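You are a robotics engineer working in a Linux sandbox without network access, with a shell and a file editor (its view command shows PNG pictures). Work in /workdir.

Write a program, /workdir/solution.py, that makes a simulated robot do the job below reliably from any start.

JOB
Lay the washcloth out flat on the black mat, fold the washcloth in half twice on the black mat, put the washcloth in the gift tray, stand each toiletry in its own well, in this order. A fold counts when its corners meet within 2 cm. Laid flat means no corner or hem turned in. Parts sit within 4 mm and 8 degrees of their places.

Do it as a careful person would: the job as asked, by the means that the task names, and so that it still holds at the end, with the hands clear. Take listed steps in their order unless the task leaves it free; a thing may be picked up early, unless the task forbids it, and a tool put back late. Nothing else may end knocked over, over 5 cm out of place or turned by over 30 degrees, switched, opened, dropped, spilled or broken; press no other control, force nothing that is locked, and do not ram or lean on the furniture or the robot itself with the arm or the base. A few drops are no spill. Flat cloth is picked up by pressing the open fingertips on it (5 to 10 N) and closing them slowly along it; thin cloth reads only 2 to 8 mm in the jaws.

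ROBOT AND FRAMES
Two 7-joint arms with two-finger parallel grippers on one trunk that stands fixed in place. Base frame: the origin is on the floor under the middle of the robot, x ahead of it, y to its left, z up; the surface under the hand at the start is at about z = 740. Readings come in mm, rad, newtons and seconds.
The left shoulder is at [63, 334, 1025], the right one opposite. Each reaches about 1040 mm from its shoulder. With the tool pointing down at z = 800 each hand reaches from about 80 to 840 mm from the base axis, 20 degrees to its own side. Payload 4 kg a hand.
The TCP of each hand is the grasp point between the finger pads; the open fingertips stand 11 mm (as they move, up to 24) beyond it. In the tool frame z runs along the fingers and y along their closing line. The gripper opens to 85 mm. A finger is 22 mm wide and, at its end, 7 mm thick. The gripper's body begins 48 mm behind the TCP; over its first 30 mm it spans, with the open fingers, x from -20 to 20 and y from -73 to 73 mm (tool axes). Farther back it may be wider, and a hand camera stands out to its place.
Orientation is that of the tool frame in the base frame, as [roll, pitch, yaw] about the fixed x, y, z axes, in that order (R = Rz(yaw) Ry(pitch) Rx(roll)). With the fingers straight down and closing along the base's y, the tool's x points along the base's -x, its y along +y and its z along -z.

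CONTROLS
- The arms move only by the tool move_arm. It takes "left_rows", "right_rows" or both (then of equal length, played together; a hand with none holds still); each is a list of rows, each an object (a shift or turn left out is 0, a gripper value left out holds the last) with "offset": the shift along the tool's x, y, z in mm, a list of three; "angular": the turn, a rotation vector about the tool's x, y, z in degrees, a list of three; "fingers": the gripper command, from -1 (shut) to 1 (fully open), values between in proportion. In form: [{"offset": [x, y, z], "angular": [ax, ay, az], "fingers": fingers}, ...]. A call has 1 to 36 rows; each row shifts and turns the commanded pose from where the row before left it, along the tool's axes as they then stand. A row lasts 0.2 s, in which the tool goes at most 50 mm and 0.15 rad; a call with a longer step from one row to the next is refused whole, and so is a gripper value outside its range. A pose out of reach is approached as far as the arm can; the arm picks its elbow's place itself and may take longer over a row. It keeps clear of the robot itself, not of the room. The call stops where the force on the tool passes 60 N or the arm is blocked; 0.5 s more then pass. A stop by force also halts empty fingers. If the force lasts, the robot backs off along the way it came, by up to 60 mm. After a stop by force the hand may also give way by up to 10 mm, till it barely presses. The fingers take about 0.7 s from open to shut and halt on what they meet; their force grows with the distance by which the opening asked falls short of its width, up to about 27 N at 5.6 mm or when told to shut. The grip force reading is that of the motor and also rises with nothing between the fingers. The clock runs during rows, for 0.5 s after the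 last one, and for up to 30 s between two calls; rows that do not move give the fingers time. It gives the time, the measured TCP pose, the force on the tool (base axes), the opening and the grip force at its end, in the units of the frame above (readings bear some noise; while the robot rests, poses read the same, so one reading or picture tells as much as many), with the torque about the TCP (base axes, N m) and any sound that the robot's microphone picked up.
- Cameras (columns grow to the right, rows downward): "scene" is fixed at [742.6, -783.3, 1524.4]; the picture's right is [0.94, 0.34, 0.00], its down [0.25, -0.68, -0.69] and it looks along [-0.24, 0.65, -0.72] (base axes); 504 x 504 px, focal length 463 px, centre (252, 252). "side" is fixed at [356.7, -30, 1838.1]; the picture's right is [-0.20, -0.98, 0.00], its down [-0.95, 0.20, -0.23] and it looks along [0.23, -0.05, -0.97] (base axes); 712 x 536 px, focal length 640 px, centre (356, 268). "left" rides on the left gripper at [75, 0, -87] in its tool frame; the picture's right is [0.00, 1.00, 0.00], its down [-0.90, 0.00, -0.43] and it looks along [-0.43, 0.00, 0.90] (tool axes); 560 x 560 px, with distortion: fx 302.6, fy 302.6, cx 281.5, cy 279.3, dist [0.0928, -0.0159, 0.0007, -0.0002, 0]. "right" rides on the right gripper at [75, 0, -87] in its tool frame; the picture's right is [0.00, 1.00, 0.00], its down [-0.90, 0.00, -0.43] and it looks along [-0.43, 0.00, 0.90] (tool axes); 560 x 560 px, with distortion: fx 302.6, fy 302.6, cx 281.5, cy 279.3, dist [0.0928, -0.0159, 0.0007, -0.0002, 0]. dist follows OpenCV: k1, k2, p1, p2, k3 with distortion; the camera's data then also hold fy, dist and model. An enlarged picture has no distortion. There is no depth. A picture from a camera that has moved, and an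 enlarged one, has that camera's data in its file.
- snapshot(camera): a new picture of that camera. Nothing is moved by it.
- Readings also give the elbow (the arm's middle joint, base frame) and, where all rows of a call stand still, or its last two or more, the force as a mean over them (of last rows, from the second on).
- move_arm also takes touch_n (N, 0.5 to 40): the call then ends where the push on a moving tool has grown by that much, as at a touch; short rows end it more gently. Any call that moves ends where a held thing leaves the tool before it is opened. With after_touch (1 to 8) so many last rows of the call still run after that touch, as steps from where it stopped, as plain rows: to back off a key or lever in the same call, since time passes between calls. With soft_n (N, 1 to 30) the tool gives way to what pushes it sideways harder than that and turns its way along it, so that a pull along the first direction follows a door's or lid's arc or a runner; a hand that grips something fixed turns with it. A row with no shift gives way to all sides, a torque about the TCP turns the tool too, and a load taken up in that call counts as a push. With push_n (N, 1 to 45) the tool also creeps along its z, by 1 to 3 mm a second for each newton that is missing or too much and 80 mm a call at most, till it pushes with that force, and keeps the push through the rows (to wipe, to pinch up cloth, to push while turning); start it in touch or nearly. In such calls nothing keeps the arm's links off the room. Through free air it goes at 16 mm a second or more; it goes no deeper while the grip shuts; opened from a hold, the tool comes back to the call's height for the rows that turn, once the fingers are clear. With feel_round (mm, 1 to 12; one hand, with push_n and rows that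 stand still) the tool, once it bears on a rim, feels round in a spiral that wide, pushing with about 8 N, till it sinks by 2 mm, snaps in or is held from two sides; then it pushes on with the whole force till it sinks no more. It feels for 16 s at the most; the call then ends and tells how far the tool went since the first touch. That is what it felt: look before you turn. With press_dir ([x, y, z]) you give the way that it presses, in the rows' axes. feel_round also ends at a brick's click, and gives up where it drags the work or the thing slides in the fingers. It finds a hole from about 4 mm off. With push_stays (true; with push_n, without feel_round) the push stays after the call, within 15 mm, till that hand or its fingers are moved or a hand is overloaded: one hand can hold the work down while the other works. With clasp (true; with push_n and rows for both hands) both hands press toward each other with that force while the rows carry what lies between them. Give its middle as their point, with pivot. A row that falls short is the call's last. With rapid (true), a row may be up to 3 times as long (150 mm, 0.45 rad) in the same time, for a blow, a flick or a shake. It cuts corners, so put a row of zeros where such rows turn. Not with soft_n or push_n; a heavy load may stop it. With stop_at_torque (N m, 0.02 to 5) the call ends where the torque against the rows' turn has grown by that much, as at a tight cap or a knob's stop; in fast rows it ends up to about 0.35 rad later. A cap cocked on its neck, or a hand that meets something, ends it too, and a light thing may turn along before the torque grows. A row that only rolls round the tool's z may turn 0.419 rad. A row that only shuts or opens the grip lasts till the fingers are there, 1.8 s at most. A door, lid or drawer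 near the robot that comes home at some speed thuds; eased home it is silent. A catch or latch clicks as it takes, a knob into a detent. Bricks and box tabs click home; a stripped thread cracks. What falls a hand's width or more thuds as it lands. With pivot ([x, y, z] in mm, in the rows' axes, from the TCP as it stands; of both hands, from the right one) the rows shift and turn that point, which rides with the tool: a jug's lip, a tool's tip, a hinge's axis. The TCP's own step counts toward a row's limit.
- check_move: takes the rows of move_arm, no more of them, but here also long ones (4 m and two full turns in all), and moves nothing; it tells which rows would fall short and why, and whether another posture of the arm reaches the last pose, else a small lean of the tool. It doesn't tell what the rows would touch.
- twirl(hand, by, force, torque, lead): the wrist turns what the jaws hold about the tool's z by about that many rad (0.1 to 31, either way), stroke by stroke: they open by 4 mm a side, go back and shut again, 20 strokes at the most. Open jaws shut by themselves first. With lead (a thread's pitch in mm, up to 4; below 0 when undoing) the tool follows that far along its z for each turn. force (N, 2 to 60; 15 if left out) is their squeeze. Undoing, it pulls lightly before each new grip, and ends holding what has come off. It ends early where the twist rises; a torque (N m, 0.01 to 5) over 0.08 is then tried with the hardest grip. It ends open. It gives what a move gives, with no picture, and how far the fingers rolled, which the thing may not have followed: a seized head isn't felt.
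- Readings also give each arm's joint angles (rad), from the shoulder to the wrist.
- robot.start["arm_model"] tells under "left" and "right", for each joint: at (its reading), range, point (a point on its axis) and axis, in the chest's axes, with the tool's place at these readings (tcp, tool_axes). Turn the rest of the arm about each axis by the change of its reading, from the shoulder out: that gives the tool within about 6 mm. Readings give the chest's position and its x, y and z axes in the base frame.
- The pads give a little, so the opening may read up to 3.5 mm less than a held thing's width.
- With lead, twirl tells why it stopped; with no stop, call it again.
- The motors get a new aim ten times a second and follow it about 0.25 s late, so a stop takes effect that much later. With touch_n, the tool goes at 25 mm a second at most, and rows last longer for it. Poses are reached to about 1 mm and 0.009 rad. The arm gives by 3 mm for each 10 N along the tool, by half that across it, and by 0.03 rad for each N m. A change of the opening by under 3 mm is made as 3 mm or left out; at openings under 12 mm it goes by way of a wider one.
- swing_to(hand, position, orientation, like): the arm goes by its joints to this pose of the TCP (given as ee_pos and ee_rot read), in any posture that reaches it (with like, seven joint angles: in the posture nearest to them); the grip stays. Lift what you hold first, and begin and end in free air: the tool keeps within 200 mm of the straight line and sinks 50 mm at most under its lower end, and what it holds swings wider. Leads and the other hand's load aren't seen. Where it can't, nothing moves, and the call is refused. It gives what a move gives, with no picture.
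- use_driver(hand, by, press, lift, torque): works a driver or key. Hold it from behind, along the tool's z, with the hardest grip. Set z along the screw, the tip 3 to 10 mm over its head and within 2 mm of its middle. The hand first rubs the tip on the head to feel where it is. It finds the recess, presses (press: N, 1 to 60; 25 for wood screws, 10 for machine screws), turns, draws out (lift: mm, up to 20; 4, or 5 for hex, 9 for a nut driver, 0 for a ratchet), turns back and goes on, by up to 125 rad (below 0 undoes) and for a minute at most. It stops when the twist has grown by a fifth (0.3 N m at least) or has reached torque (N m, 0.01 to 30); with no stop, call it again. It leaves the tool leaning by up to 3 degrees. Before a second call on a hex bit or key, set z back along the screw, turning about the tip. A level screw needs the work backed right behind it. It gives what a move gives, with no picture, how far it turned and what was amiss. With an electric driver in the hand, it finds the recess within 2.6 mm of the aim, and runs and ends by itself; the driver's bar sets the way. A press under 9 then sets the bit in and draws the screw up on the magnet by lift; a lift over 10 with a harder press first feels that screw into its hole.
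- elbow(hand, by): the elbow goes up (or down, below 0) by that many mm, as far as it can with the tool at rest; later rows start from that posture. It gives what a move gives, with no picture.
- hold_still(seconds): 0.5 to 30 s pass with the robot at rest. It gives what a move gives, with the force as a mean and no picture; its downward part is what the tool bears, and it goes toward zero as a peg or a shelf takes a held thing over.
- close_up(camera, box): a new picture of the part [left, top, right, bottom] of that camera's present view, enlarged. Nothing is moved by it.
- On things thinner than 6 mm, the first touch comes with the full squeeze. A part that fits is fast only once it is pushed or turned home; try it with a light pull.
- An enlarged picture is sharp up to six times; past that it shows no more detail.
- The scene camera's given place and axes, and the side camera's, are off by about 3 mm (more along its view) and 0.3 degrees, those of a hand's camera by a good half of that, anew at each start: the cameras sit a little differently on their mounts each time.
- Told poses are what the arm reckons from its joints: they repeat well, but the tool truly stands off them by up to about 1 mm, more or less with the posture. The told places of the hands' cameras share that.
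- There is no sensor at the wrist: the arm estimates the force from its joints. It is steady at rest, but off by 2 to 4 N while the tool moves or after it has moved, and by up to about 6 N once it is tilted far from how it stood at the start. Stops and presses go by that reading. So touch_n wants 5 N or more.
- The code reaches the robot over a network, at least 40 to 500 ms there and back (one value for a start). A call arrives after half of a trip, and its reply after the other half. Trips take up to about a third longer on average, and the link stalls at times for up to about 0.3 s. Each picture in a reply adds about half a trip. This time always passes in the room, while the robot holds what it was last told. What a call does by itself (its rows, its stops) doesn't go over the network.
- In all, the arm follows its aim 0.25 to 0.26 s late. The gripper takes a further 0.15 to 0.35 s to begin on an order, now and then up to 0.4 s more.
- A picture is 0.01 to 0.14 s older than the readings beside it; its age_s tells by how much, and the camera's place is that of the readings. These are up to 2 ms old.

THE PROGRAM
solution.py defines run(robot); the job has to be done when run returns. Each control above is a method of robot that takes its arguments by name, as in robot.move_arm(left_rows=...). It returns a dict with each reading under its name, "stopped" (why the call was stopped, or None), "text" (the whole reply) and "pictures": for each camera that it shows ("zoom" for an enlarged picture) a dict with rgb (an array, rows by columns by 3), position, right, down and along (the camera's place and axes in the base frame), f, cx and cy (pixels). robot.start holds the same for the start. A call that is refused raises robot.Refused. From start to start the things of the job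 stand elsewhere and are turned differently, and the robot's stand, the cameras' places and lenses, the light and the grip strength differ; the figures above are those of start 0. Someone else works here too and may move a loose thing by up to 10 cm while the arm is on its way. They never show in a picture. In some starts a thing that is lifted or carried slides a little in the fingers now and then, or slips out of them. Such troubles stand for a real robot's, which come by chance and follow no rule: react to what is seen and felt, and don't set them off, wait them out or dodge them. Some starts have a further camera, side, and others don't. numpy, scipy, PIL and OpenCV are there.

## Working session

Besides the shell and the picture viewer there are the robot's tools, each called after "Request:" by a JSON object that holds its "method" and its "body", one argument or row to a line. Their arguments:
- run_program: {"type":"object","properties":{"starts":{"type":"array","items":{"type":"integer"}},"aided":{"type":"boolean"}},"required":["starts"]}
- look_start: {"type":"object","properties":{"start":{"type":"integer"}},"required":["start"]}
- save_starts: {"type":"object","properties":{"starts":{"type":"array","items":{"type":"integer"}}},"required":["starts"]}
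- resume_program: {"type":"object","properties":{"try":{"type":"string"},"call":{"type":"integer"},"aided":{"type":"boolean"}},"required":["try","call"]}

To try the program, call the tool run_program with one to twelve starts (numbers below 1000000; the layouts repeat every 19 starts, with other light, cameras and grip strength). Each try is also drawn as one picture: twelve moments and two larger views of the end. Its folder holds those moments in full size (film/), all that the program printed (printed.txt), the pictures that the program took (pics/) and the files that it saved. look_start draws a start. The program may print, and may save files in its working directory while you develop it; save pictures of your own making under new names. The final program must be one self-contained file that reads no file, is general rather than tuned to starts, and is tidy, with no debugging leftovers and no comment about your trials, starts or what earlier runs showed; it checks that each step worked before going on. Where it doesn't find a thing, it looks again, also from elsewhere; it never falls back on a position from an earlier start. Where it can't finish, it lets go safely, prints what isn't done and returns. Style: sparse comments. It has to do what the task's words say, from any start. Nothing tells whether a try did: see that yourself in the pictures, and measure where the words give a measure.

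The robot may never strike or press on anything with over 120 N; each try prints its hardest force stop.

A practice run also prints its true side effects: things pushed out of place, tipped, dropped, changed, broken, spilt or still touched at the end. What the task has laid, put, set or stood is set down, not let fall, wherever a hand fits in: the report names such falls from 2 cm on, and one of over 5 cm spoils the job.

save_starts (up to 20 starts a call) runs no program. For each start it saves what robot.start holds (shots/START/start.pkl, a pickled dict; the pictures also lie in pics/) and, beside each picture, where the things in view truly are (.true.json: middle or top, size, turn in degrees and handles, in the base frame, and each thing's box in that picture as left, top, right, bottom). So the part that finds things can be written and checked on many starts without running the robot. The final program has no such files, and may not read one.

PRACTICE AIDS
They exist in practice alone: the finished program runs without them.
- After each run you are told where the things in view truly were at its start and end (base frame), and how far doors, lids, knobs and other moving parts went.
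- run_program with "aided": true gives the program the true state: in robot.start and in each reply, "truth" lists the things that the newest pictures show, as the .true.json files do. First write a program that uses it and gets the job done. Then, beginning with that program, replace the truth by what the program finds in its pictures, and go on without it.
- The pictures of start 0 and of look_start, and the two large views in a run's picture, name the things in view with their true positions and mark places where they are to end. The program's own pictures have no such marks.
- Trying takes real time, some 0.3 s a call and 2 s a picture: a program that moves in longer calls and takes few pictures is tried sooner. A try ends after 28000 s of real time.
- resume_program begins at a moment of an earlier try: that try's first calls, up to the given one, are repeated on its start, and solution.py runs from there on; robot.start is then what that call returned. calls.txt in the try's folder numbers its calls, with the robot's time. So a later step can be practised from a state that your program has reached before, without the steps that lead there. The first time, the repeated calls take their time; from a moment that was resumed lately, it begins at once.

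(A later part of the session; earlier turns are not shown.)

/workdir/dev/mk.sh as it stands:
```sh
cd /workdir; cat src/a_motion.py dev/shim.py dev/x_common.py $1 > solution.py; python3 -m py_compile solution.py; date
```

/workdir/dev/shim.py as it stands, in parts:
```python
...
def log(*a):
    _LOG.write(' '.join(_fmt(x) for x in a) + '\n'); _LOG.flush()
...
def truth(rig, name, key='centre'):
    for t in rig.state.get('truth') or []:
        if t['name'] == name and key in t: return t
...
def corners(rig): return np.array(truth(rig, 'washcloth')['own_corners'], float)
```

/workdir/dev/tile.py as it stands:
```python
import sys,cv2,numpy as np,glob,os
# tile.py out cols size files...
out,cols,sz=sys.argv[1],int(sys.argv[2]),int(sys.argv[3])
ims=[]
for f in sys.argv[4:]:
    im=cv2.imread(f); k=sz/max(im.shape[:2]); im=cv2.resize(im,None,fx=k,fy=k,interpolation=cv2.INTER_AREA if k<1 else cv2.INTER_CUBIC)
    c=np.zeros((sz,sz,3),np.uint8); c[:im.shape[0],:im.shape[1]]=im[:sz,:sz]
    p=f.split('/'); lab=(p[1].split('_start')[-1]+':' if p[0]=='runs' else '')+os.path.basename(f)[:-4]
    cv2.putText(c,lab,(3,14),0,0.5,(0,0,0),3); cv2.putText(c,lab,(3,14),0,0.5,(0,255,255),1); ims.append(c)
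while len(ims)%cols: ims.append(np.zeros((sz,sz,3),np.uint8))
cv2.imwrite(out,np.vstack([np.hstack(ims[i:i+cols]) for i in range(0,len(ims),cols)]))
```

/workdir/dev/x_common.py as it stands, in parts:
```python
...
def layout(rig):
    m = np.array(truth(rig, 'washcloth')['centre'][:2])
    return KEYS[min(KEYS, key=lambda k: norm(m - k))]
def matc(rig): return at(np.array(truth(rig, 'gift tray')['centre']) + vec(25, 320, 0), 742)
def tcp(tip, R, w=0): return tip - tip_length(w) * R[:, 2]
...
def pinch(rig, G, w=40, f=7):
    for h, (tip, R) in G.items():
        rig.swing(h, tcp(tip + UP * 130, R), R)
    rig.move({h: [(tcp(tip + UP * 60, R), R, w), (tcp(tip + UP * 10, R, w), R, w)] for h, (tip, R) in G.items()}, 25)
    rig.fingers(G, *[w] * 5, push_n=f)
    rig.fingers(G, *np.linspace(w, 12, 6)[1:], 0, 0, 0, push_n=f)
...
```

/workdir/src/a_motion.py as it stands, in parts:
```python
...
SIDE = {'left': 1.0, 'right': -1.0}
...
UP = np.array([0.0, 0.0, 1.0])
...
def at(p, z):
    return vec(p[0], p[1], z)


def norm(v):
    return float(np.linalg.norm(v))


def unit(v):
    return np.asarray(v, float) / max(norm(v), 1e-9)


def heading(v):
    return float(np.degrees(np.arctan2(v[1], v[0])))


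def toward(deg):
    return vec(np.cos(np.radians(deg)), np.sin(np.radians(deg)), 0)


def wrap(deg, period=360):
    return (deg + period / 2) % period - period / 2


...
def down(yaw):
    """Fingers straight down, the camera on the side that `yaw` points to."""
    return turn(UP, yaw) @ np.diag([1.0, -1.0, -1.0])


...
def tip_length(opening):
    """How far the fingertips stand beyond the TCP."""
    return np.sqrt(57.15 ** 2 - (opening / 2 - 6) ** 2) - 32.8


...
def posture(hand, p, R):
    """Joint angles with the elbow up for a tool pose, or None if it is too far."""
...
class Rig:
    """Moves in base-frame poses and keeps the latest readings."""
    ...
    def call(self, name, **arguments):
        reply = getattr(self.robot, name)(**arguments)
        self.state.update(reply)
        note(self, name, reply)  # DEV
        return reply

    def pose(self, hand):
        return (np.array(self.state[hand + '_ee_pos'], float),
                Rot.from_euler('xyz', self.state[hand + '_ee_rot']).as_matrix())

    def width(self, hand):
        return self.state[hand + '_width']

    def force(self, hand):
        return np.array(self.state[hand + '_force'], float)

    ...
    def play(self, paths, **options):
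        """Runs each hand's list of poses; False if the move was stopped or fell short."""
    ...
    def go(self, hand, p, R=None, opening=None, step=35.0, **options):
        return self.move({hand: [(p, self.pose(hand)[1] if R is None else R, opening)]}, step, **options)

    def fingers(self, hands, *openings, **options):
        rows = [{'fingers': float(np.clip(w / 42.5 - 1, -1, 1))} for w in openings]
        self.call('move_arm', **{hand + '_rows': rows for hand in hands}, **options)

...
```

```bash
cd /workdir; cat runs/005_start{4,10}/log.txt; tail -qn2 runs/005_*/log.txt; grep '>>' runs/005*/log.txt;  python3 dev/tile.py dev/v.png 5 360 $(ls runs/005_*/pics/*.png | grep -v 000_ )
```

```text
#1 swing t=11.3 r=9 | L [400.0,479.9,1000.1] F[-0.9,0.5,0.1] w85.2 g0 q[-0.4,0.2,0.0,1.8,-0.0,1.2,-1.1] | R [525.6,-376.3,992.1] F[1.9,-1.5,-0.6] w85.2 g0 q[0.6,0.7,1.3,1.5,-0.6,1.4,-2.5] | C 548,188,748 500,108,745 576,-11,745 590,196,746 o0.29 top805
bestR right (0.30, 167.56, 0)
#2 swing t=26.0 r=26 | R [580.2,10.5,898.3] F[0.5,-1.3,-0.3] w85.2 g0 q[0.6,0.9,-0.0,1.0,0.0,1.3,2.3]
#3 move_ t=27.9 r=29 | R [581.6,11.2,776.8] F[0.1,0.4,-0.1] w39.6 g0 q[0.6,1.0,-0.1,1.1,0.1,1.0,2.3]
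#4 move_ t=29.7 r=35 | R [581.9,11.8,767.0] F[-0.2,0.4,6.5] w40.4 g1 q[0.6,1.0,-0.1,1.1,0.1,1.0,2.3] | C 548,188,748 500,108,745 576,-11,743 590,196,746 o0.29 top805
#5 move_ t=37.2 r=62 | R [582.8,13.8,769.0] F[-0.4,0.4,7.1] w4.4 g4 q[0.6,1.0,-0.1,1.1,0.1,1.0,2.3] | C 548,188,748 500,108,745 580,8,743 590,196,746 o0.28 top804
#6 move_ t=38.3 r=67 | R [579.4,8.2,814.0] F[0.2,-0.1,-2.4] w0.0 g19 q[0.5,0.9,-0.1,1.1,0.1,1.1,2.3] | C 548,188,748 500,108,745 577,-7,745 590,196,746 o0.29 top804
   >> stopped in row 3 (right hand): the held thing left the tool
swing refused it found no way there; nothing moved
#7 snaps
#1 swing t=5.4 r=4 | L [537.8,80.0,1003.4] F[1.7,-1.9,1.8] w85.3 g0 q[0.2,0.6,-0.5,1.2,0.3,1.4,2.4] | R [400.1,-479.8,1000.1] F[-0.8,-0.3,-1.0] w85.3 g0 q[-0.4,0.2,0.0,1.8,-0.0,1.2,-1.1] | C 496,253,747 422,189,745 458,44,745 544,243,745 o0.32 top801
bestR left (0.30, -31.06, 0)
#2 swing t=13.5 r=12 | L [469.3,62.6,898.6] F[0.2,-0.1,-0.4] w85.3 g0 q[0.6,0.6,0.0,1.6,-0.0,1.0,-0.0]
#3 move_ t=15.5 r=15 | L [469.5,63.3,775.6] F[-0.6,-0.7,-0.3] w40.5 g0 q[0.6,0.8,0.0,1.7,-0.0,0.7,-0.0]
#4 move_ t=17.2 r=19 | L [469.6,63.3,768.0] F[-0.7,1.4,5.9] w40.5 g0 q[0.6,0.8,0.0,1.7,-0.0,0.7,-0.0] | C 496,253,747 422,189,745 458,44,743 544,243,745 o0.32 top801
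#5 move_ t=25.6 r=55 | L [471.2,63.9,769.7] F[3.3,-0.1,6.7] w4.4 g6 q[0.6,0.8,0.0,1.7,0.0,0.7,-0.0] | C 496,254,749 422,189,745 469,61,743 544,243,745 o0.31 top800
#6 move_ t=30.4 r=73 | L [451.6,69.4,1141.9] F[1.1,-1.1,0.6] w3.7 g4 q[0.6,0.4,0.1,1.1,-0.0,1.7,-0.6] | C 483,124,745 474,3,869 450,65,1110 491,30,864 o0.12 top1119
#7 hold_ t=32.2 r=79 | C 483,124,745 461,-22,875 450,65,1110 490,12,867 o0.12 top1120
#8 close
#9 move_ t=38.2 r=100 | L [450.5,366.2,771.7] F[0.1,-0.7,3.4] w0.0 g22 q[-0.0,0.6,0.1,2.0,-0.1,0.5,0.2] | C 483,124,745 514,126,779 450,360,747 511,118,770 o0.30 top786
#10 move_ t=39.7 r=106 | L [450.5,366.3,771.2] F[1.5,-1.0,2.3] w40.1 g0 q[-0.0,0.6,0.1,2.0,-0.1,0.5,0.2] | C 483,124,745 514,124,779 451,339,747 511,116,769 o0.30 top784
#11 move_ t=41.3 r=109 | L [450.1,366.3,901.5] F[0.1,-0.6,-1.0] w84.7 g0 q[0.0,0.4,0.2,1.9,-0.1,0.9,0.2] | C 483,124,745 514,123,778 460,373,758 511,116,769 o0.30 top784
#12 swing t=49.1 r=118 | L [451.2,121.7,973.5] F[0.3,1.0,0.3] w84.7 g0 q[0.6,0.4,0.0,1.5,0.1,1.3,-2.2]
#13 snaps
#12 swing t=49.1 r=118 | L [451.2,121.7,973.5] F[0.3,1.0,0.3] w84.7 g0 q[0.6,0.4,0.0,1.5,0.1,1.3,-2.2]
#13 snaps
#7 swing t=33.0 r=76 | L [458.8,168.9,945.8] F[0.8,-0.5,-1.6] w85.1 g0 q[0.5,0.4,0.0,1.6,0.2,1.1,-2.1]
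#8 snaps
swing refused it found no way there; nothing moved
#7 snaps
#12 swing t=44.9 r=60 | L [501.3,71.1,972.9] F[1.4,1.0,0.2] w85.2 g0 q[0.6,0.6,0.0,1.3,0.1,1.4,-2.2]
#13 snaps
#13 swing t=50.8 r=121 | L [551.0,121.0,973.0] F[0.2,2.0,-0.4] w85.3 g0 q[0.5,0.6,0.0,1.2,0.1,1.4,-2.1]
#14 snaps
#12 swing t=50.2 r=109 | L [451.1,171.1,973.9] F[1.2,0.7,0.5] w85.3 g0 q[0.5,0.4,0.1,1.6,0.1,1.2,-2.1]
#13 snaps
runs/005_start4/log.txt:   >> stopped in row 3 (right hand): the held thing left the tool
runs/005_start5/log.txt:   >> stopped in row 3 (left hand): the held thing left the tool
```

View /workdir/dev/v.png

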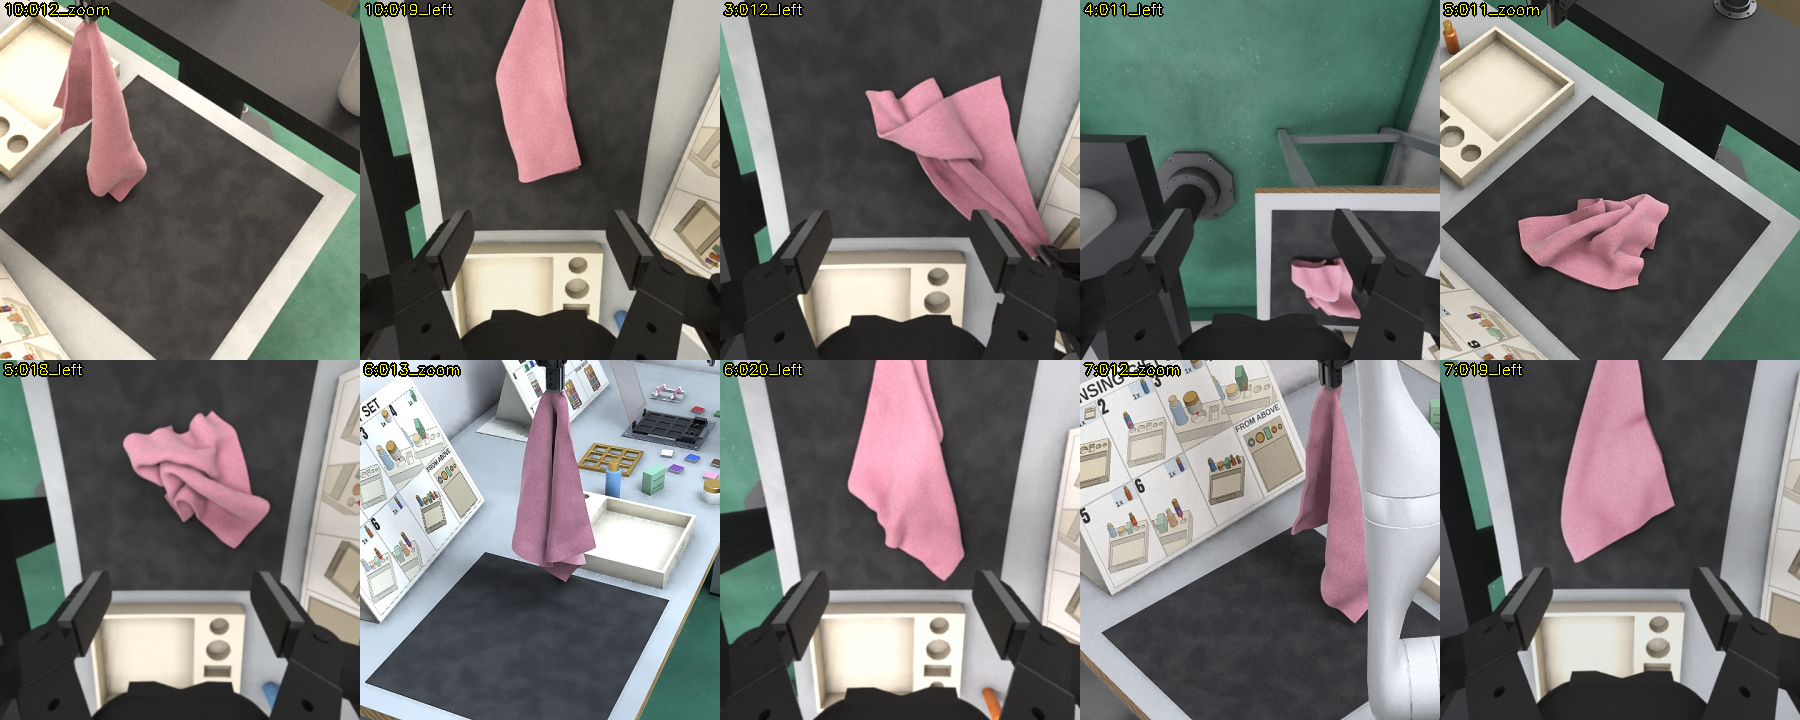

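```bash
cd /workdir; cat >> src/a_motion.py <<'E'

    def travel(self, hand, p, R, opening=None, step=45.0):
        """A straight move that turns the wrist the way round that its last joint allows."""
        start, S = self.pose(hand)
        axis = np.cross(S[:, 2], R[:, 2])
        tilt = unit(axis) * np.arctan2(norm(axis), S[:, 2] @ R[:, 2])
        rest = (Rot.from_rotvec(tilt).as_matrix() @ S).T @ R
        roll = np.arctan2(rest[1, 0], rest[0, 0])
        goal = posture(hand, p, R)
        if goal is not None:
            wanted = SIDE[hand] * (goal[6] - self.state[hand + '_joint angles'][6])
            roll = wanted + wrap(roll - wanted, 2 * np.pi)
        n = max(1, int(np.ceil(norm(p - start) / step)), int(np.ceil(np.hypot(roll, norm(tilt)) / 0.145)))
        return self.play({hand: [(start + (p - start) * s, Rot.from_rotvec(tilt * s).as_matrix() @ S
                                  @ Rot.from_rotvec(UP * roll * s).as_matrix(), opening)
                                 for s in np.arange(1, n + 1) / n]})
E
sed -i 's/rig.swing(h, /rig.travel(h, /' dev/x_common.py
cat > dev/e4.py <<'E'
def run(robot):
    rig = Rig(robot); L = layout(rig); M = matc(rig); C = corners(rig)
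    prof, rev = {4: ('A', 1), 10: ('A', -1), 5: ('B', 1), 6: ('B', -1), 7: ('C', 1), 3: ('C', -1)}[L]
    e = unit(at(C[1] - C[2], 0)); d = toward(heading(e) - 45); c0 = C[2]
    h = 'left'
    for w, s, f, across in [(40, 2, 7, 0), (55, -6, 7, 0), (55, 10, 7, 0), (55, -6, 3.5, 0), (45, -6, 12, 0), (60, -5, 7, 1)][::rev]:
        c = corners(rig)[2]
        tip = at(c + d * (s + w / 2), 744)
        R = down(heading(d) - 90 + 90 * across * -1)
        rig.travel(h, tcp(tip + UP * 90, R), R, w)
        rig.go(h, tcp(tip + UP * 10, R, w), R, w, 25)
        rig.fingers([h], *[w] * 4, push_n=f)
        p = rig.pose(h)[0]
        if prof == 'A': rig.fingers([h], *np.arange(w - 8, 12, -8), 0, push_n=f)
        if prof == 'B': rig.fingers([h], 0, push_n=f)
        if prof == 'C': rig.play({h: [(p + UP * (tip_length(g) - tip_length(w) + 0.02 * i), rig.pose(h)[1], g) for i, g in enumerate([*np.arange(w - 4, 12, -4), 0, 0, 0], 1)]})
        a = (rig.width(h), rig.state[h + '_gripper_force'], rig.force(h)[2])
        rig.fingers([h], 0)
        b = (rig.width(h), rig.state[h + '_gripper_force'])
        ok = rig.go(h, tcp(tip + UP * 80 + d * 20, R), R, step=20)
        T = truth(rig, 'washcloth'); tp = rig.pose(h)[0] - UP * 24; cc = corners(rig)[2] - tp
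        log('RES', prof, (w, s, f, across), 'closed', a, 'again', b, 'lifted', ok, rig.width(h), rig.state[h + '_gripper_force'], 'loop', T['top_z'] - tp[2], 'corner', cc @ d, cc[2])
        rig.call('close_up', camera=h, box=[170, 230, 390, 450])
        rig.go(h, tcp(at(c0 + d * (s + w / 2 + 8), 750), R), R, step=20)
        rig.fingers([h], w); rig.go(h, rig.pose(h)[0] + UP * 60)
E
sh dev/mk.sh dev/e4.py
```

```text
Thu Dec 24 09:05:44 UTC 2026
```

Request:
{"method": "run_program", "body": {
  "starts": [4,3,10,5,6,7],
  "aided": true
}}

```text
start 4: the program ran to its end; ended at 123 s after 60 calls; force stops 0; side effects: none; picture: runs/006_start4/film.png
truly, at the start (base frame, mm): washcloth middle [543.0, 120.0, 767.0], its own corners [[548.0, 188.0, 748.0], [500.0, 108.0, 745.0], [576.0, -11.0, 745.0], [590.0, 196.0, 746.0]], 29% lying open; black mat top [601.0, 130.0, 742.0], turned -90.0 degrees; gift tray top [536.0, -190.0, 746.0], turned -90.0 degrees; toner bottle middle [692.0, -367.0, 785.0], turned 46.0 degrees; cream jar middle [582.0, -338.0, 760.0], turned 86.0 degrees; soap carton middle [812.0, -321.0, 765.0], turned 13.0 degrees; serum bottle middle [587.0, -419.0, 778.0], turned 28.0 degrees; balm stick middle [502.0, -416.0, 771.0], turned 26.0 degrees; purple colour pan middle [546.0, -520.0, 744.0], turned -103.0 degrees; pink colour pan middle [466.0, -520.0, 744.0], turned -96.0 degrees; gift tray middle [576.0, -190.0, 758.0], turned -90.0 degrees; blue colour pan middle [526.0, -585.0, 744.0], turned -103.0 degrees; gold grid middle [696.0, -505.0, 744.0], turned -87.0 degrees; brown colour pan middle [466.0, -585.0, 744.0], turned -93.0 degrees; cream colour pan middle [586.0, -585.0, 744.0], turned -81.0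 degrees; palette lid middle [731.0, -720.0, 839.0], turned to 112.0 degrees (shut 0.0, open 112.0)
truly, at the end (base frame, mm): washcloth middle [548.0, 116.0, 764.0], its own corners [[546.0, 190.0, 749.0], [500.0, 108.0, 745.0], [568.0, -13.0, 745.0], [591.0, 196.0, 747.0]], 27% lying open; black mat top [601.0, 130.0, 742.0], turned -90.0 degrees; gift tray top [536.0, -190.0, 746.0], turned -90.0 degrees; toner bottle middle [692.0, -367.0, 785.0], turned 46.0 degrees; cream jar middle [582.0, -338.0, 760.0], turned 86.0 degrees; soap carton middle [812.0, -321.0, 765.0], turned 13.0 degrees; serum bottle middle [587.0, -419.0, 778.0], turned 28.0 degrees; balm stick middle [502.0, -416.0, 771.0], turned 26.0 degrees; gift tray middle [576.0, -190.0, 758.0], turned -90.0 degrees; purple colour pan middle [546.0, -520.0, 744.0], turned -103.0 degrees; pink colour pan middle [466.0, -520.0, 744.0], turned -96.0 degrees; blue colour pan middle [526.0, -585.0, 744.0], turned -103.0 degrees; gold grid middle [696.0, -505.0, 744.0], turned -87.0 degrees; leaflet middle [918.0, -20.0, 873.0], turned -92.0 degrees; brown colour pan middle [466.0, -585.0, 744.0], turned -93.0 degrees; cream colour pan middle [586.0, -585.0, 744.0], turned -81.0 degrees
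truly, parts that move: palette lid turns from 0 (shut) to 112 (open) degrees: 112 at the start, 112 to 112 on the way, 112 at the end

start 3: the program ran to its end; ended at 112 s after 60 calls; force stops 0; side effects: none; picture: runs/006_start3/film.png
truly, at the start (base frame, mm): washcloth middle [501.0, 239.0, 765.0], its own corners [[497.0, 315.0, 748.0], [459.0, 228.0, 746.0], [568.0, 123.0, 745.0], [553.0, 322.0, 746.0]], 28% lying open; black mat top [451.0, 230.0, 742.0], turned -90.0 degrees; gift tray top [386.0, -90.0, 746.0], turned -90.0 degrees; toner bottle middle [650.0, -179.0, 785.0], turned -135.0 degrees; cream jar middle [343.0, -292.0, 760.0], turned -41.0 degrees; soap carton middle [671.0, -268.0, 765.0], turned -175.0 degrees; serum bottle middle [533.0, -269.0, 778.0], turned -79.0 degrees; balm stick middle [411.0, -309.0, 771.0], turned 94.0 degrees; leaflet middle [775.0, 94.0, 873.0], turned -98.0 degrees; gold grid middle [546.0, -405.0, 744.0], turned -87.0 degrees; gift tray middle [426.0, -90.0, 758.0], turned -90.0 degrees; purple colour pan middle [396.0, -420.0, 744.0], turned -103.0 degrees; pink colour pan middle [316.0, -420.0, 744.0], turned -96.0 degrees; cream colour pan middle [436.0, -485.0, 744.0], turned -81.0 degrees; blue colour pan middle [376.0, -485.0, 744.0], turned -103.0 degrees; brown colour pan middle [316.0, -485.0, 744.0], turned -93.0 degrees
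truly, at the end (base frame, mm): washcloth middle [507.0, 219.0, 763.0], its own corners [[494.0, 316.0, 749.0], [459.0, 228.0, 746.0], [593.0, 123.0, 745.0], [596.0, 260.0, 750.0]], 27% lying open; black mat top [451.0, 230.0, 742.0], turned -90.0 degrees; gift tray top [386.0, -90.0, 746.0], turned -90.0 degrees; toner bottle middle [650.0, -179.0, 785.0], turned -135.0 degrees; cream jar middle [343.0, -292.0, 760.0], turned -41.0 degrees; soap carton middle [671.0, -268.0, 765.0], turned -175.0 degrees; serum bottle middle [533.0, -269.0, 778.0], turned -79.0 degrees; balm stick middle [411.0, -309.0, 771.0], turned 94.0 degrees; leaflet middle [775.0, 94.0, 873.0], turned -98.0 degrees; gift tray middle [426.0, -90.0, 758.0], turned -90.0 degrees; gold grid middle [546.0, -405.0, 744.0], turned -87.0 degrees; purple colour pan middle [396.0, -420.0, 744.0], turned -103.0 degrees; pink colour pan middle [316.0, -420.0, 744.0], turned -96.0 degrees; cream colour pan middle [436.0, -485.0, 744.0], turned -81.0 degrees; blue colour pan middle [376.0, -485.0, 744.0], turned -103.0 degrees; brown colour pan middle [316.0, -485.0, 744.0], turned -93.0 degrees

start 10: the program ran to its end; ended at 118 s after 60 calls; force stops 0; side effects: none; picture: runs/006_start10/film.png
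truly, at the start (base frame, mm): washcloth middle [477.0, 183.0, 764.0], its own corners [[496.0, 253.0, 747.0], [422.0, 189.0, 745.0], [458.0, 44.0, 745.0], [544.0, 243.0, 745.0]], 32% lying open; black mat top [451.0, 180.0, 742.0], turned -90.0 degrees; gift tray top [386.0, -140.0, 746.0], turned -90.0 degrees; toner bottle middle [619.0, -208.0, 785.0], turned -123.0 degrees; cream jar middle [518.0, -318.0, 760.0], turned -49.0 degrees; soap carton middle [367.0, -320.0, 765.0], turned -112.0 degrees; serum bottle middle [439.0, -338.0, 778.0], turned 18.0 degrees; balm stick middle [410.0, -405.0, 771.0], turned 147.0 degrees; leaflet middle [769.0, 58.0, 873.0], turned -102.0 degrees; gold grid middle [546.0, -455.0, 744.0], turned -87.0 degrees; purple colour pan middle [396.0, -470.0, 744.0], turned -103.0 degrees; gift tray middle [426.0, -140.0, 758.0], turned -90.0 degrees; cream colour pan middle [436.0, -535.0, 744.0], turned -81.0 degrees; pink colour pan middle [316.0, -470.0, 744.0], turned -96.0 degrees; blue colour pan middle [376.0, -535.0, 744.0], turned -103.0 degrees; palette lid middle [581.0, -670.0, 839.0], turned to 112.0 degrees (shut 0.0, open 112.0)
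truly, at the end (base frame, mm): washcloth middle [475.0, 178.0, 761.0], its own corners [[495.0, 254.0, 748.0], [422.0, 189.0, 745.0], [440.0, 43.0, 745.0], [559.0, 240.0, 745.0]], 32% lying open; black mat top [451.0, 180.0, 742.0], turned -90.0 degrees; gift tray top [386.0, -140.0, 746.0], turned -90.0 degrees; toner bottle middle [619.0, -208.0, 785.0], turned -123.0 degrees; cream jar middle [518.0, -318.0, 760.0], turned -49.0 degrees; soap carton middle [367.0, -320.0, 765.0], turned -112.0 degrees; serum bottle middle [439.0, -338.0, 778.0], turned 18.0 degrees; balm stick middle [410.0, -405.0, 771.0], turned 147.0 degrees; gift tray middle [426.0, -140.0, 758.0], turned -90.0 degrees; leaflet middle [769.0, 58.0, 873.0], turned -102.0 degrees; gold grid middle [546.0, -455.0, 744.0], turned -87.0 degrees; purple colour pan middle [396.0, -470.0, 744.0], turned -103.0 degrees; cream colour pan middle [436.0, -535.0, 744.0], turned -81.0 degrees; pink colour pan middle [316.0, -470.0, 744.0], turned -96.0 degrees; blue colour pan middle [376.0, -535.0, 744.0], turned -103.0 degrees; palette lid middle [581.0, -670.0, 839.0], turned to 112.0 degrees (shut 0.0, open 112.0)
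truly, parts that move: palette lid turns from 0 (shut) to 112 (open) degrees: 112 at the start, 112 to 112 on the way, 112 at the end

start 5: the program ran to its end; ended at 94 s after 60 calls; force stops 0; side effects: none; picture: runs/006_start5/film.png
truly, at the start (base frame, mm): washcloth middle [518.0, 142.0, 765.0], its own corners [[486.0, 211.0, 746.0], [474.0, 114.0, 745.0], [591.0, 26.0, 745.0], [545.0, 230.0, 745.0]], 31% lying open; black mat top [501.0, 130.0, 742.0], turned -90.0 degrees; gift tray top [436.0, -190.0, 746.0], turned -90.0 degrees; toner bottle middle [685.0, -280.0, 785.0], turned -20.0 degrees; cream jar middle [513.0, -350.0, 760.0], turned -135.0 degrees; soap carton middle [614.0, -343.0, 765.0], turned -57.0 degrees; serum bottle middle [420.0, -334.0, 778.0], turned 65.0 degrees; balm stick middle [558.0, -408.0, 771.0], turned 38.0 degrees; purple colour pan middle [446.0, -520.0, 744.0], turned -103.0 degrees; gold grid middle [596.0, -505.0, 744.0], turned -87.0 degrees; gift tray middle [476.0, -190.0, 758.0], turned -90.0 degrees; pink colour pan middle [366.0, -520.0, 744.0], turned -96.0 degrees; cream colour pan middle [486.0, -585.0, 744.0], turned -81.0 degrees; blue colour pan middle [426.0, -585.0, 744.0], turned -103.0 degrees; brown colour pan middle [366.0, -585.0, 744.0], turned -93.0 degrees; leaflet middle [811.0, 56.0, 873.0], turned -88.0 degrees
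truly, at the end (base frame, mm): washcloth middle [544.0, 130.0, 761.0], its own corners [[488.0, 212.0, 747.0], [474.0, 114.0, 746.0], [585.0, 46.0, 745.0], [598.0, 204.0, 747.0]], 32% lying open; black mat top [501.0, 130.0, 742.0], turned -90.0 degrees; gift tray top [436.0, -190.0, 746.0], turned -90.0 degrees; toner bottle middle [685.0, -280.0, 785.0], turned -20.0 degrees; cream jar middle [513.0, -350.0, 760.0], turned -135.0 degrees; soap carton middle [614.0, -343.0, 765.0], turned -57.0 degrees; serum bottle middle [420.0, -334.0, 778.0], turned 65.0 degrees; balm stick middle [558.0, -408.0, 771.0], turned 38.0 degrees; leaflet middle [811.0, 56.0, 873.0], turned -88.0 degrees; gift tray middle [476.0, -190.0, 758.0], turned -90.0 degrees; purple colour pan middle [446.0, -520.0, 744.0], turned -103.0 degrees; gold grid middle [596.0, -505.0, 744.0], turned -87.0 degrees; pink colour pan middle [366.0, -520.0, 744.0], turned -96.0 degrees; cream colour pan middle [486.0, -585.0, 744.0], turned -81.0 degrees; blue colour pan middle [426.0, -585.0, 744.0], turned -103.0 degrees; brown colour pan middle [366.0, -585.0, 744.0], turned -93.0 degrees

start 6: the program ran to its end; ended at 93 s after 60 calls; force stops 0; side effects: none; picture: runs/006_start6/film.png
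truly, at the start (base frame, mm): washcloth middle [517.0, 175.0, 765.0], its own corners [[487.0, 243.0, 748.0], [474.0, 144.0, 745.0], [593.0, 60.0, 745.0], [543.0, 271.0, 745.0]], 31% lying open; black mat top [551.0, 180.0, 742.0], turned -90.0 degrees; gift tray top [486.0, -140.0, 746.0], turned -90.0 degrees; toner bottle middle [581.0, -293.0, 785.0], turned -157.0 degrees; cream jar middle [390.0, -376.0, 760.0], turned -79.0 degrees; soap carton middle [516.0, -366.0, 765.0], turned 160.0 degrees; serum bottle middle [731.0, -244.0, 778.0], turned 65.0 degrees; balm stick middle [736.0, -366.0, 771.0], turned 5.0 degrees; gift tray middle [526.0, -140.0, 758.0], turned -90.0 degrees; purple colour pan middle [496.0, -470.0, 744.0], turned -103.0 degrees; pink colour pan middle [416.0, -470.0, 744.0], turned -96.0 degrees; gold grid middle [646.0, -455.0, 744.0], turned -87.0 degrees; blue colour pan middle [476.0, -535.0, 744.0], turned -103.0 degrees; cream colour pan middle [536.0, -535.0, 744.0], turned -81.0 degrees; brown colour pan middle [416.0, -535.0, 744.0], turned -93.0 degrees; leaflet middle [900.0, 45.0, 873.0], turned -86.0 degrees
truly, at the end (base frame, mm): washcloth middle [536.0, 170.0, 760.0], its own corners [[488.0, 244.0, 746.0], [474.0, 144.0, 746.0], [643.0, 117.0, 747.0], [568.0, 268.0, 746.0]], 33% lying open; black mat top [551.0, 180.0, 742.0], turned -90.0 degrees; gift tray top [486.0, -140.0, 746.0], turned -90.0 degrees; toner bottle middle [581.0, -293.0, 785.0], turned -157.0 degrees; cream jar middle [390.0, -376.0, 760.0], turned -79.0 degrees; soap carton middle [516.0, -366.0, 765.0], turned 160.0 degrees; serum bottle middle [731.0, -244.0, 778.0], turned 65.0 degrees; balm stick middle [736.0, -366.0, 771.0],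 turned 5.0 degrees; gift tray middle [526.0, -140.0, 758.0], turned -90.0 degrees; leaflet middle [900.0, 45.0, 873.0], turned -86.0 degrees; purple colour pan middle [496.0, -470.0, 744.0], turned -103.0 degrees; pink colour pan middle [416.0, -470.0, 744.0], turned -96.0 degrees; gold grid middle [646.0, -455.0, 744.0], turned -87.0 degrees; blue colour pan middle [476.0, -535.0, 744.0], turned -103.0 degrees; cream colour pan middle [536.0, -535.0, 744.0], turned -81.0 degrees; brown colour pan middle [416.0, -535.0, 744.0], turned -93.0 degrees

start 7: the program ran to its end; ended at 130 s after 60 calls; force stops 0; side effects: none; picture: runs/006_start7/film.png
truly, at the start (base frame, mm): washcloth middle [492.0, 203.0, 764.0], its own corners [[474.0, 266.0, 748.0], [444.0, 172.0, 745.0], [570.0, 77.0, 745.0], [499.0, 285.0, 745.0]], 32% lying open; black mat top [451.0, 230.0, 742.0], turned -90.0 degrees; gift tray top [386.0, -90.0, 746.0], turned -90.0 degrees; toner bottle middle [282.0, -262.0, 785.0], turned 91.0 degrees; cream jar middle [346.0, -250.0, 760.0], turned -7.0 degrees; soap carton middle [670.0, -317.0, 765.0], turned 141.0 degrees; serum bottle middle [448.0, -238.0, 778.0], turned 36.0 degrees; balm stick middle [492.0, -302.0, 771.0], turned -54.0 degrees; gold grid middle [546.0, -405.0, 744.0], turned -87.0 degrees; gift tray middle [426.0, -90.0, 758.0], turned -90.0 degrees; purple colour pan middle [396.0, -420.0, 744.0], turned -103.0 degrees; cream colour pan middle [436.0, -485.0, 744.0], turned -81.0 degrees; pink colour pan middle [316.0, -420.0, 744.0], turned -96.0 degrees; blue colour pan middle [376.0, -485.0, 744.0], turned -103.0 degrees; palette lid middle [581.0, -620.0, 839.0], turned to 112.0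 degrees (shut 0.0, open 112.0); brown colour pan middle [316.0, -485.0, 744.0], turned -93.0 degrees
truly, at the end (base frame, mm): washcloth middle [500.0, 200.0, 762.0], its own corners [[472.0, 267.0, 748.0], [444.0, 172.0, 745.0], [609.0, 85.0, 745.0], [499.0, 285.0, 745.0]], 34% lying open; black mat top [451.0, 230.0, 742.0], turned -90.0 degrees; gift tray top [386.0, -90.0, 746.0], turned -90.0 degrees; toner bottle middle [282.0, -262.0, 785.0], turned 91.0 degrees; cream jar middle [346.0, -250.0, 760.0], turned -7.0 degrees; soap carton middle [670.0, -317.0, 765.0], turned 141.0 degrees; serum bottle middle [448.0, -238.0, 778.0], turned 36.0 degrees; balm stick middle [492.0, -302.0, 771.0], turned -54.0 degrees; leaflet middle [794.0, 164.0, 873.0], turned -86.0 degrees; gift tray middle [426.0, -90.0, 758.0], turned -90.0 degrees; gold grid middle [546.0, -405.0, 744.0], turned -87.0 degrees; purple colour pan middle [396.0, -420.0, 744.0], turned -103.0 degrees; cream colour pan middle [436.0, -485.0, 744.0], turned -81.0 degrees; pink colour pan middle [316.0, -420.0, 744.0], turned -96.0 degrees; blue colour pan middle [376.0, -485.0, 744.0], turned -103.0 degrees; palette lid middle [581.0, -620.0, 839.0], turned to 112.0 degrees (shut 0.0, open 112.0)
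truly, parts that move: palette lid turns from 0 (shut) to 112 (open) degrees: 112 at the start, 112 to 112 on the way, 112 at the end
```

```bash
cd /workdir; head -12 runs/006_start4/log.txt | cut -c1-130; grep -h 'RES\|>>' runs/006*/log.txt;  python3 dev/tile.py dev/v.png 6 220 $(ls runs/006_*/pics/*.png | grep -v 000_ )
```

```text
#1 move_ t=4.9 r=4 | L [580.6,10.2,857.4] F[-0.4,1.2,-0.3] w40.0 g0 | R [525.7,-376.1,992.2] F[-0.2,0.4,-0.4] w85.2 g0 | C 548,188
#2 move_ t=6.4 r=6 | L [580.5,10.9,777.0] F[-0.8,1.7,0.3] w40.0 g0
#3 move_ t=8.0 r=10 | L [580.5,10.2,768.0] F[-2.0,2.2,5.0] w40.4 g1 | C 548,188,748 500,108,745 576,-11,743 590,196,746 o0.29 top8
#4 move_ t=14.9 r=33 | L [583.1,12.2,769.4] F[0.1,4.8,7.0] w7.6 g4 | C 548,188,748 500,108,745 582,8,743 590,196,746 o0.28 top804
#5 move_ t=15.8 r=37
#6 move_ t=17.6 r=45 | L [582.6,29.5,842.6] F[-0.8,1.1,-0.6] w3.2 g24 | C 548,188,748 500,108,745 582,28,815 590,196,746 o0.27 top
RES A (40, 2, 7, 0) closed (7.60, 4.10, 7.00) again (7.60, 4.60) lifted True 3.20 23.90 loop 3.40 corner -1.59 -3.60
#7 close
#8 move_ t=19.4 r=52 | L [583.0,17.7,774.4] F[-1.3,1.7,-0.3] w3.2 g24 | C 548,188,748 500,108,745 582,16,747 590,196,746 o0.28 top
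#9 move_ t=20.9 r=57 | L [582.9,17.7,774.5] F[-1.3,1.8,-0.2] w40.4 g0 | C 548,188,748 500,108,745 578,-8,745 590,196,746 o0.29 top
#10 move_ t=22.1 r=61 | L [582.5,17.9,834.6] F[-0.9,2.3,-1.7] w40.4 g0
#11 move_ t=23.5 r=62 | L [583.6,12.7,858.2] F[-0.2,1.8,-1.1] w55.2 g0
RES A (60, -5, 7, 1) closed (4.80, 26.80, 5.70) again (4.40, 26.10) lifted True 4.40 27.30 loop 31.70 corner -14.30 31.70
RES A (45, -6, 12, 0) closed (8.20, 6.70, 12.40) again (8.20, 7.00) lifted True 3.70 26.60 loop 13.50 corner -1.26 8.50
RES A (55, -6, 3.50, 0) closed (7.50, 6.90, 3.70) again (7.50, 6.90) lifted True 6.50 4.50 loop 22.30 corner -1.10 22.30
RES A (55, 10, 7, 0) closed (6.80, 4.80, 6.90) again (6.80, 4.70) lifted True 6.10 2.90 loop 9.60 corner -9.97 -13.40
RES A (55, -6, 7, 0) closed (8.20, 6.50, 6.20) again (8.20, 7.20) lifted True 6.50 3.70 loop 26.30 corner -1.92 -0.70
   >> stopped in row 3 (left hand): the held thing left the tool
RES A (40, 2, 7, 0) closed (0.00, 13.00, 7.50) again (0.00, 12.60) lifted False 0.00 12.80 loop 13.70 corner -40.93 -38.30
RES C (60, -5, 7, 1) closed (4.90, 20.60, 8.90) again (4.90, 20.50) lifted True 4.90 19.50 loop 31.60 corner -11.50 31.60
RES C (45, -6, 12, 0) closed (6.50, 22.10, 12.50) again (6.50, 22.40) lifted True 3.60 30.20 loop 4.80 corner -4.02 -5.20
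RES C (55, -6, 3.50, 0) closed (6.50, 5.50, 2.30) again (6.50, 5.00) lifted True 3.20 29.90 loop 9.70 corner -51.72 -49.30
RES C (55, 10, 7, 0) closed (10.10, 29.20, 7.50) again (10.10, 29.80) lifted True 9.50 28.20 loop 29.20 corner -8.84 -22.80
RES C (55, -6, 7, 0) closed (8.50, 29.60, 9.50) again (8.50, 29.80) lifted True 7.60 27.30 loop 25.10 corner -3.14 0.10
RES C (40, 2, 7, 0) closed (9.20, 29.50, 3.20) again (9.20, 29.90) lifted True 8.80 29.90 loop 26.20 corner -11.27 -27.80
RES A (40, 2, 7, 0) closed (7.60, 4.10, 7.00) again (7.60, 4.60) lifted True 3.20 23.90 loop 3.40 corner -1.59 -3.60
RES A (55, -6, 7, 0) closed (8.00, 6.30, 6.80) again (8.00, 6.10) lifted True 6.80 2.90 loop 18.70 corner -1.44 -0.30
RES A (55, 10, 7, 0) closed (7.60, 5.20, 6.90) again (7.60, 5.30) lifted True 6.80 2.90 loop 9.60 corner -9.21 -14.40
RES A (55, -6, 3.50, 0) closed (6.80, 6.10, 3.30) again (6.80, 6.00) lifted True 6.40 4.90 loop 18.30 corner -1.40 -0.70
RES A (45, -6, 12, 0) closed (7.60, 6.40, 12.00) again (7.60, 6.40) lifted True 6.00 2.40 loop 13.40 corner -1.97 0.40
RES A (60, -5, 7, 1) closed (6.40, 11.00, 7.20) again (6.40, 10.90) lifted True 6.00 10.50 loop 19.70 corner -28.10 17.70
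RES B (40, 2, 7, 0) closed (3.20, 22.20, 6.60) again (3.20, 21.70) lifted True 3.20 21.80 loop 2.70 corner -2.01 -1.30
RES B (55, -6, 7, 0) closed (7.20, 15.20, 7.90) again (7.20, 15.10) lifted True 6.00 12.70 loop 15.10 corner -6.68 -11.90
RES B (55, 10, 7, 0) closed (8.80, 21.80, 5.60) again (8.80, 22.00) lifted True 8.50 22.40 loop 26.20 corner -34.06 -42.80
RES B (55, -6, 3.50, 0) closed (8.50, 21.80, 4.00) again (8.50, 21.70) lifted True 8.00 21.70 loop 23.50 corner 6.99 -53.50
RES B (45, -6, 12, 0) closed (8.00, 12.90, 11.80) again (8.00, 12.10) lifted True 7.50 11.30 loop 21.00 corner -0.33 9.00
RES B (60, -5, 7, 1) closed (6.50, 5.30, 6.80) again (6.50, 5.80) lifted True 6.00 4.50 loop 34.00 corner -24.05 23.00
RES B (60, -5, 7, 1) closed (5.10, 17.50, 7.00) again (5.10, 17.40) lifted True 4.40 28.70 loop 31.70 corner -15.89 31.70
RES B (45, -6, 12, 0) closed (2.70, 29.00, 12.80) again (2.70, 28.60) lifted True 2.70 28.70 loop 15.50 corner -0.41 15.50
RES B (55, -6, 3.50, 0) closed (6.10, 3.40, 3.60) again (6.10, 3.20) lifted True 3.10 28.60 loop 7.30 corner 0.51 7.30
RES B (55, 10, 7, 0) closed (6.10, 8.30, 7.90) again (6.10, 8.70) lifted True 4.40 29.00 loop 8.20 corner -8.37 -13.80
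RES B (55, -6, 7, 0) closed (4.10, 28.60, 7.50) again (4.10, 28.60) lifted True 3.70 29.10 loop 6.90 corner -12.05 -30.10
RES B (40, 2, 7, 0) closed (3.70, 28.50, 7.10) again (3.70, 29.40) lifted True 3.10 28.70 loop 12.70 corner -4.03 -63.30
RES C (40, 2, 7, 0) closed (0.00, 17.10, 0.90) again (0.00, 17.00) lifted True 0.00 17.20 loop -24.60 corner -38.65 -79.60
RES C (55, -6, 7, 0) closed (6.40, 4.50, 2.60) again (6.40, 4.10) lifted True 6.00 3.60 loop 9.10 corner -1.53 -1.90
RES C (55, 10, 7, 0) closed (7.10, 4.00, 2.60) again (7.10, 3.60) lifted True 4.30 21.20 loop 11.50 corner -10.43 -18.50
RES C (55, -6, 3.50, 0) closed (0.00, 17.10, -0.50) again (0.00, 17.00) lifted True 0.00 16.70 loop -27.30 corner -46.08 -79.30
RES C (45, -6, 12, 0) closed (7.60, 5.60, 11.80) again (7.60, 6.30) lifted True 6.40 2.80 loop 5.00 corner -1.41 5.00
RES C (60, -5, 7, 1) closed (8.00, 6.40, 2.50) again (8.00, 6.00) lifted True 7.60 5.70 loop 15.30 corner -21.62 9.30
```

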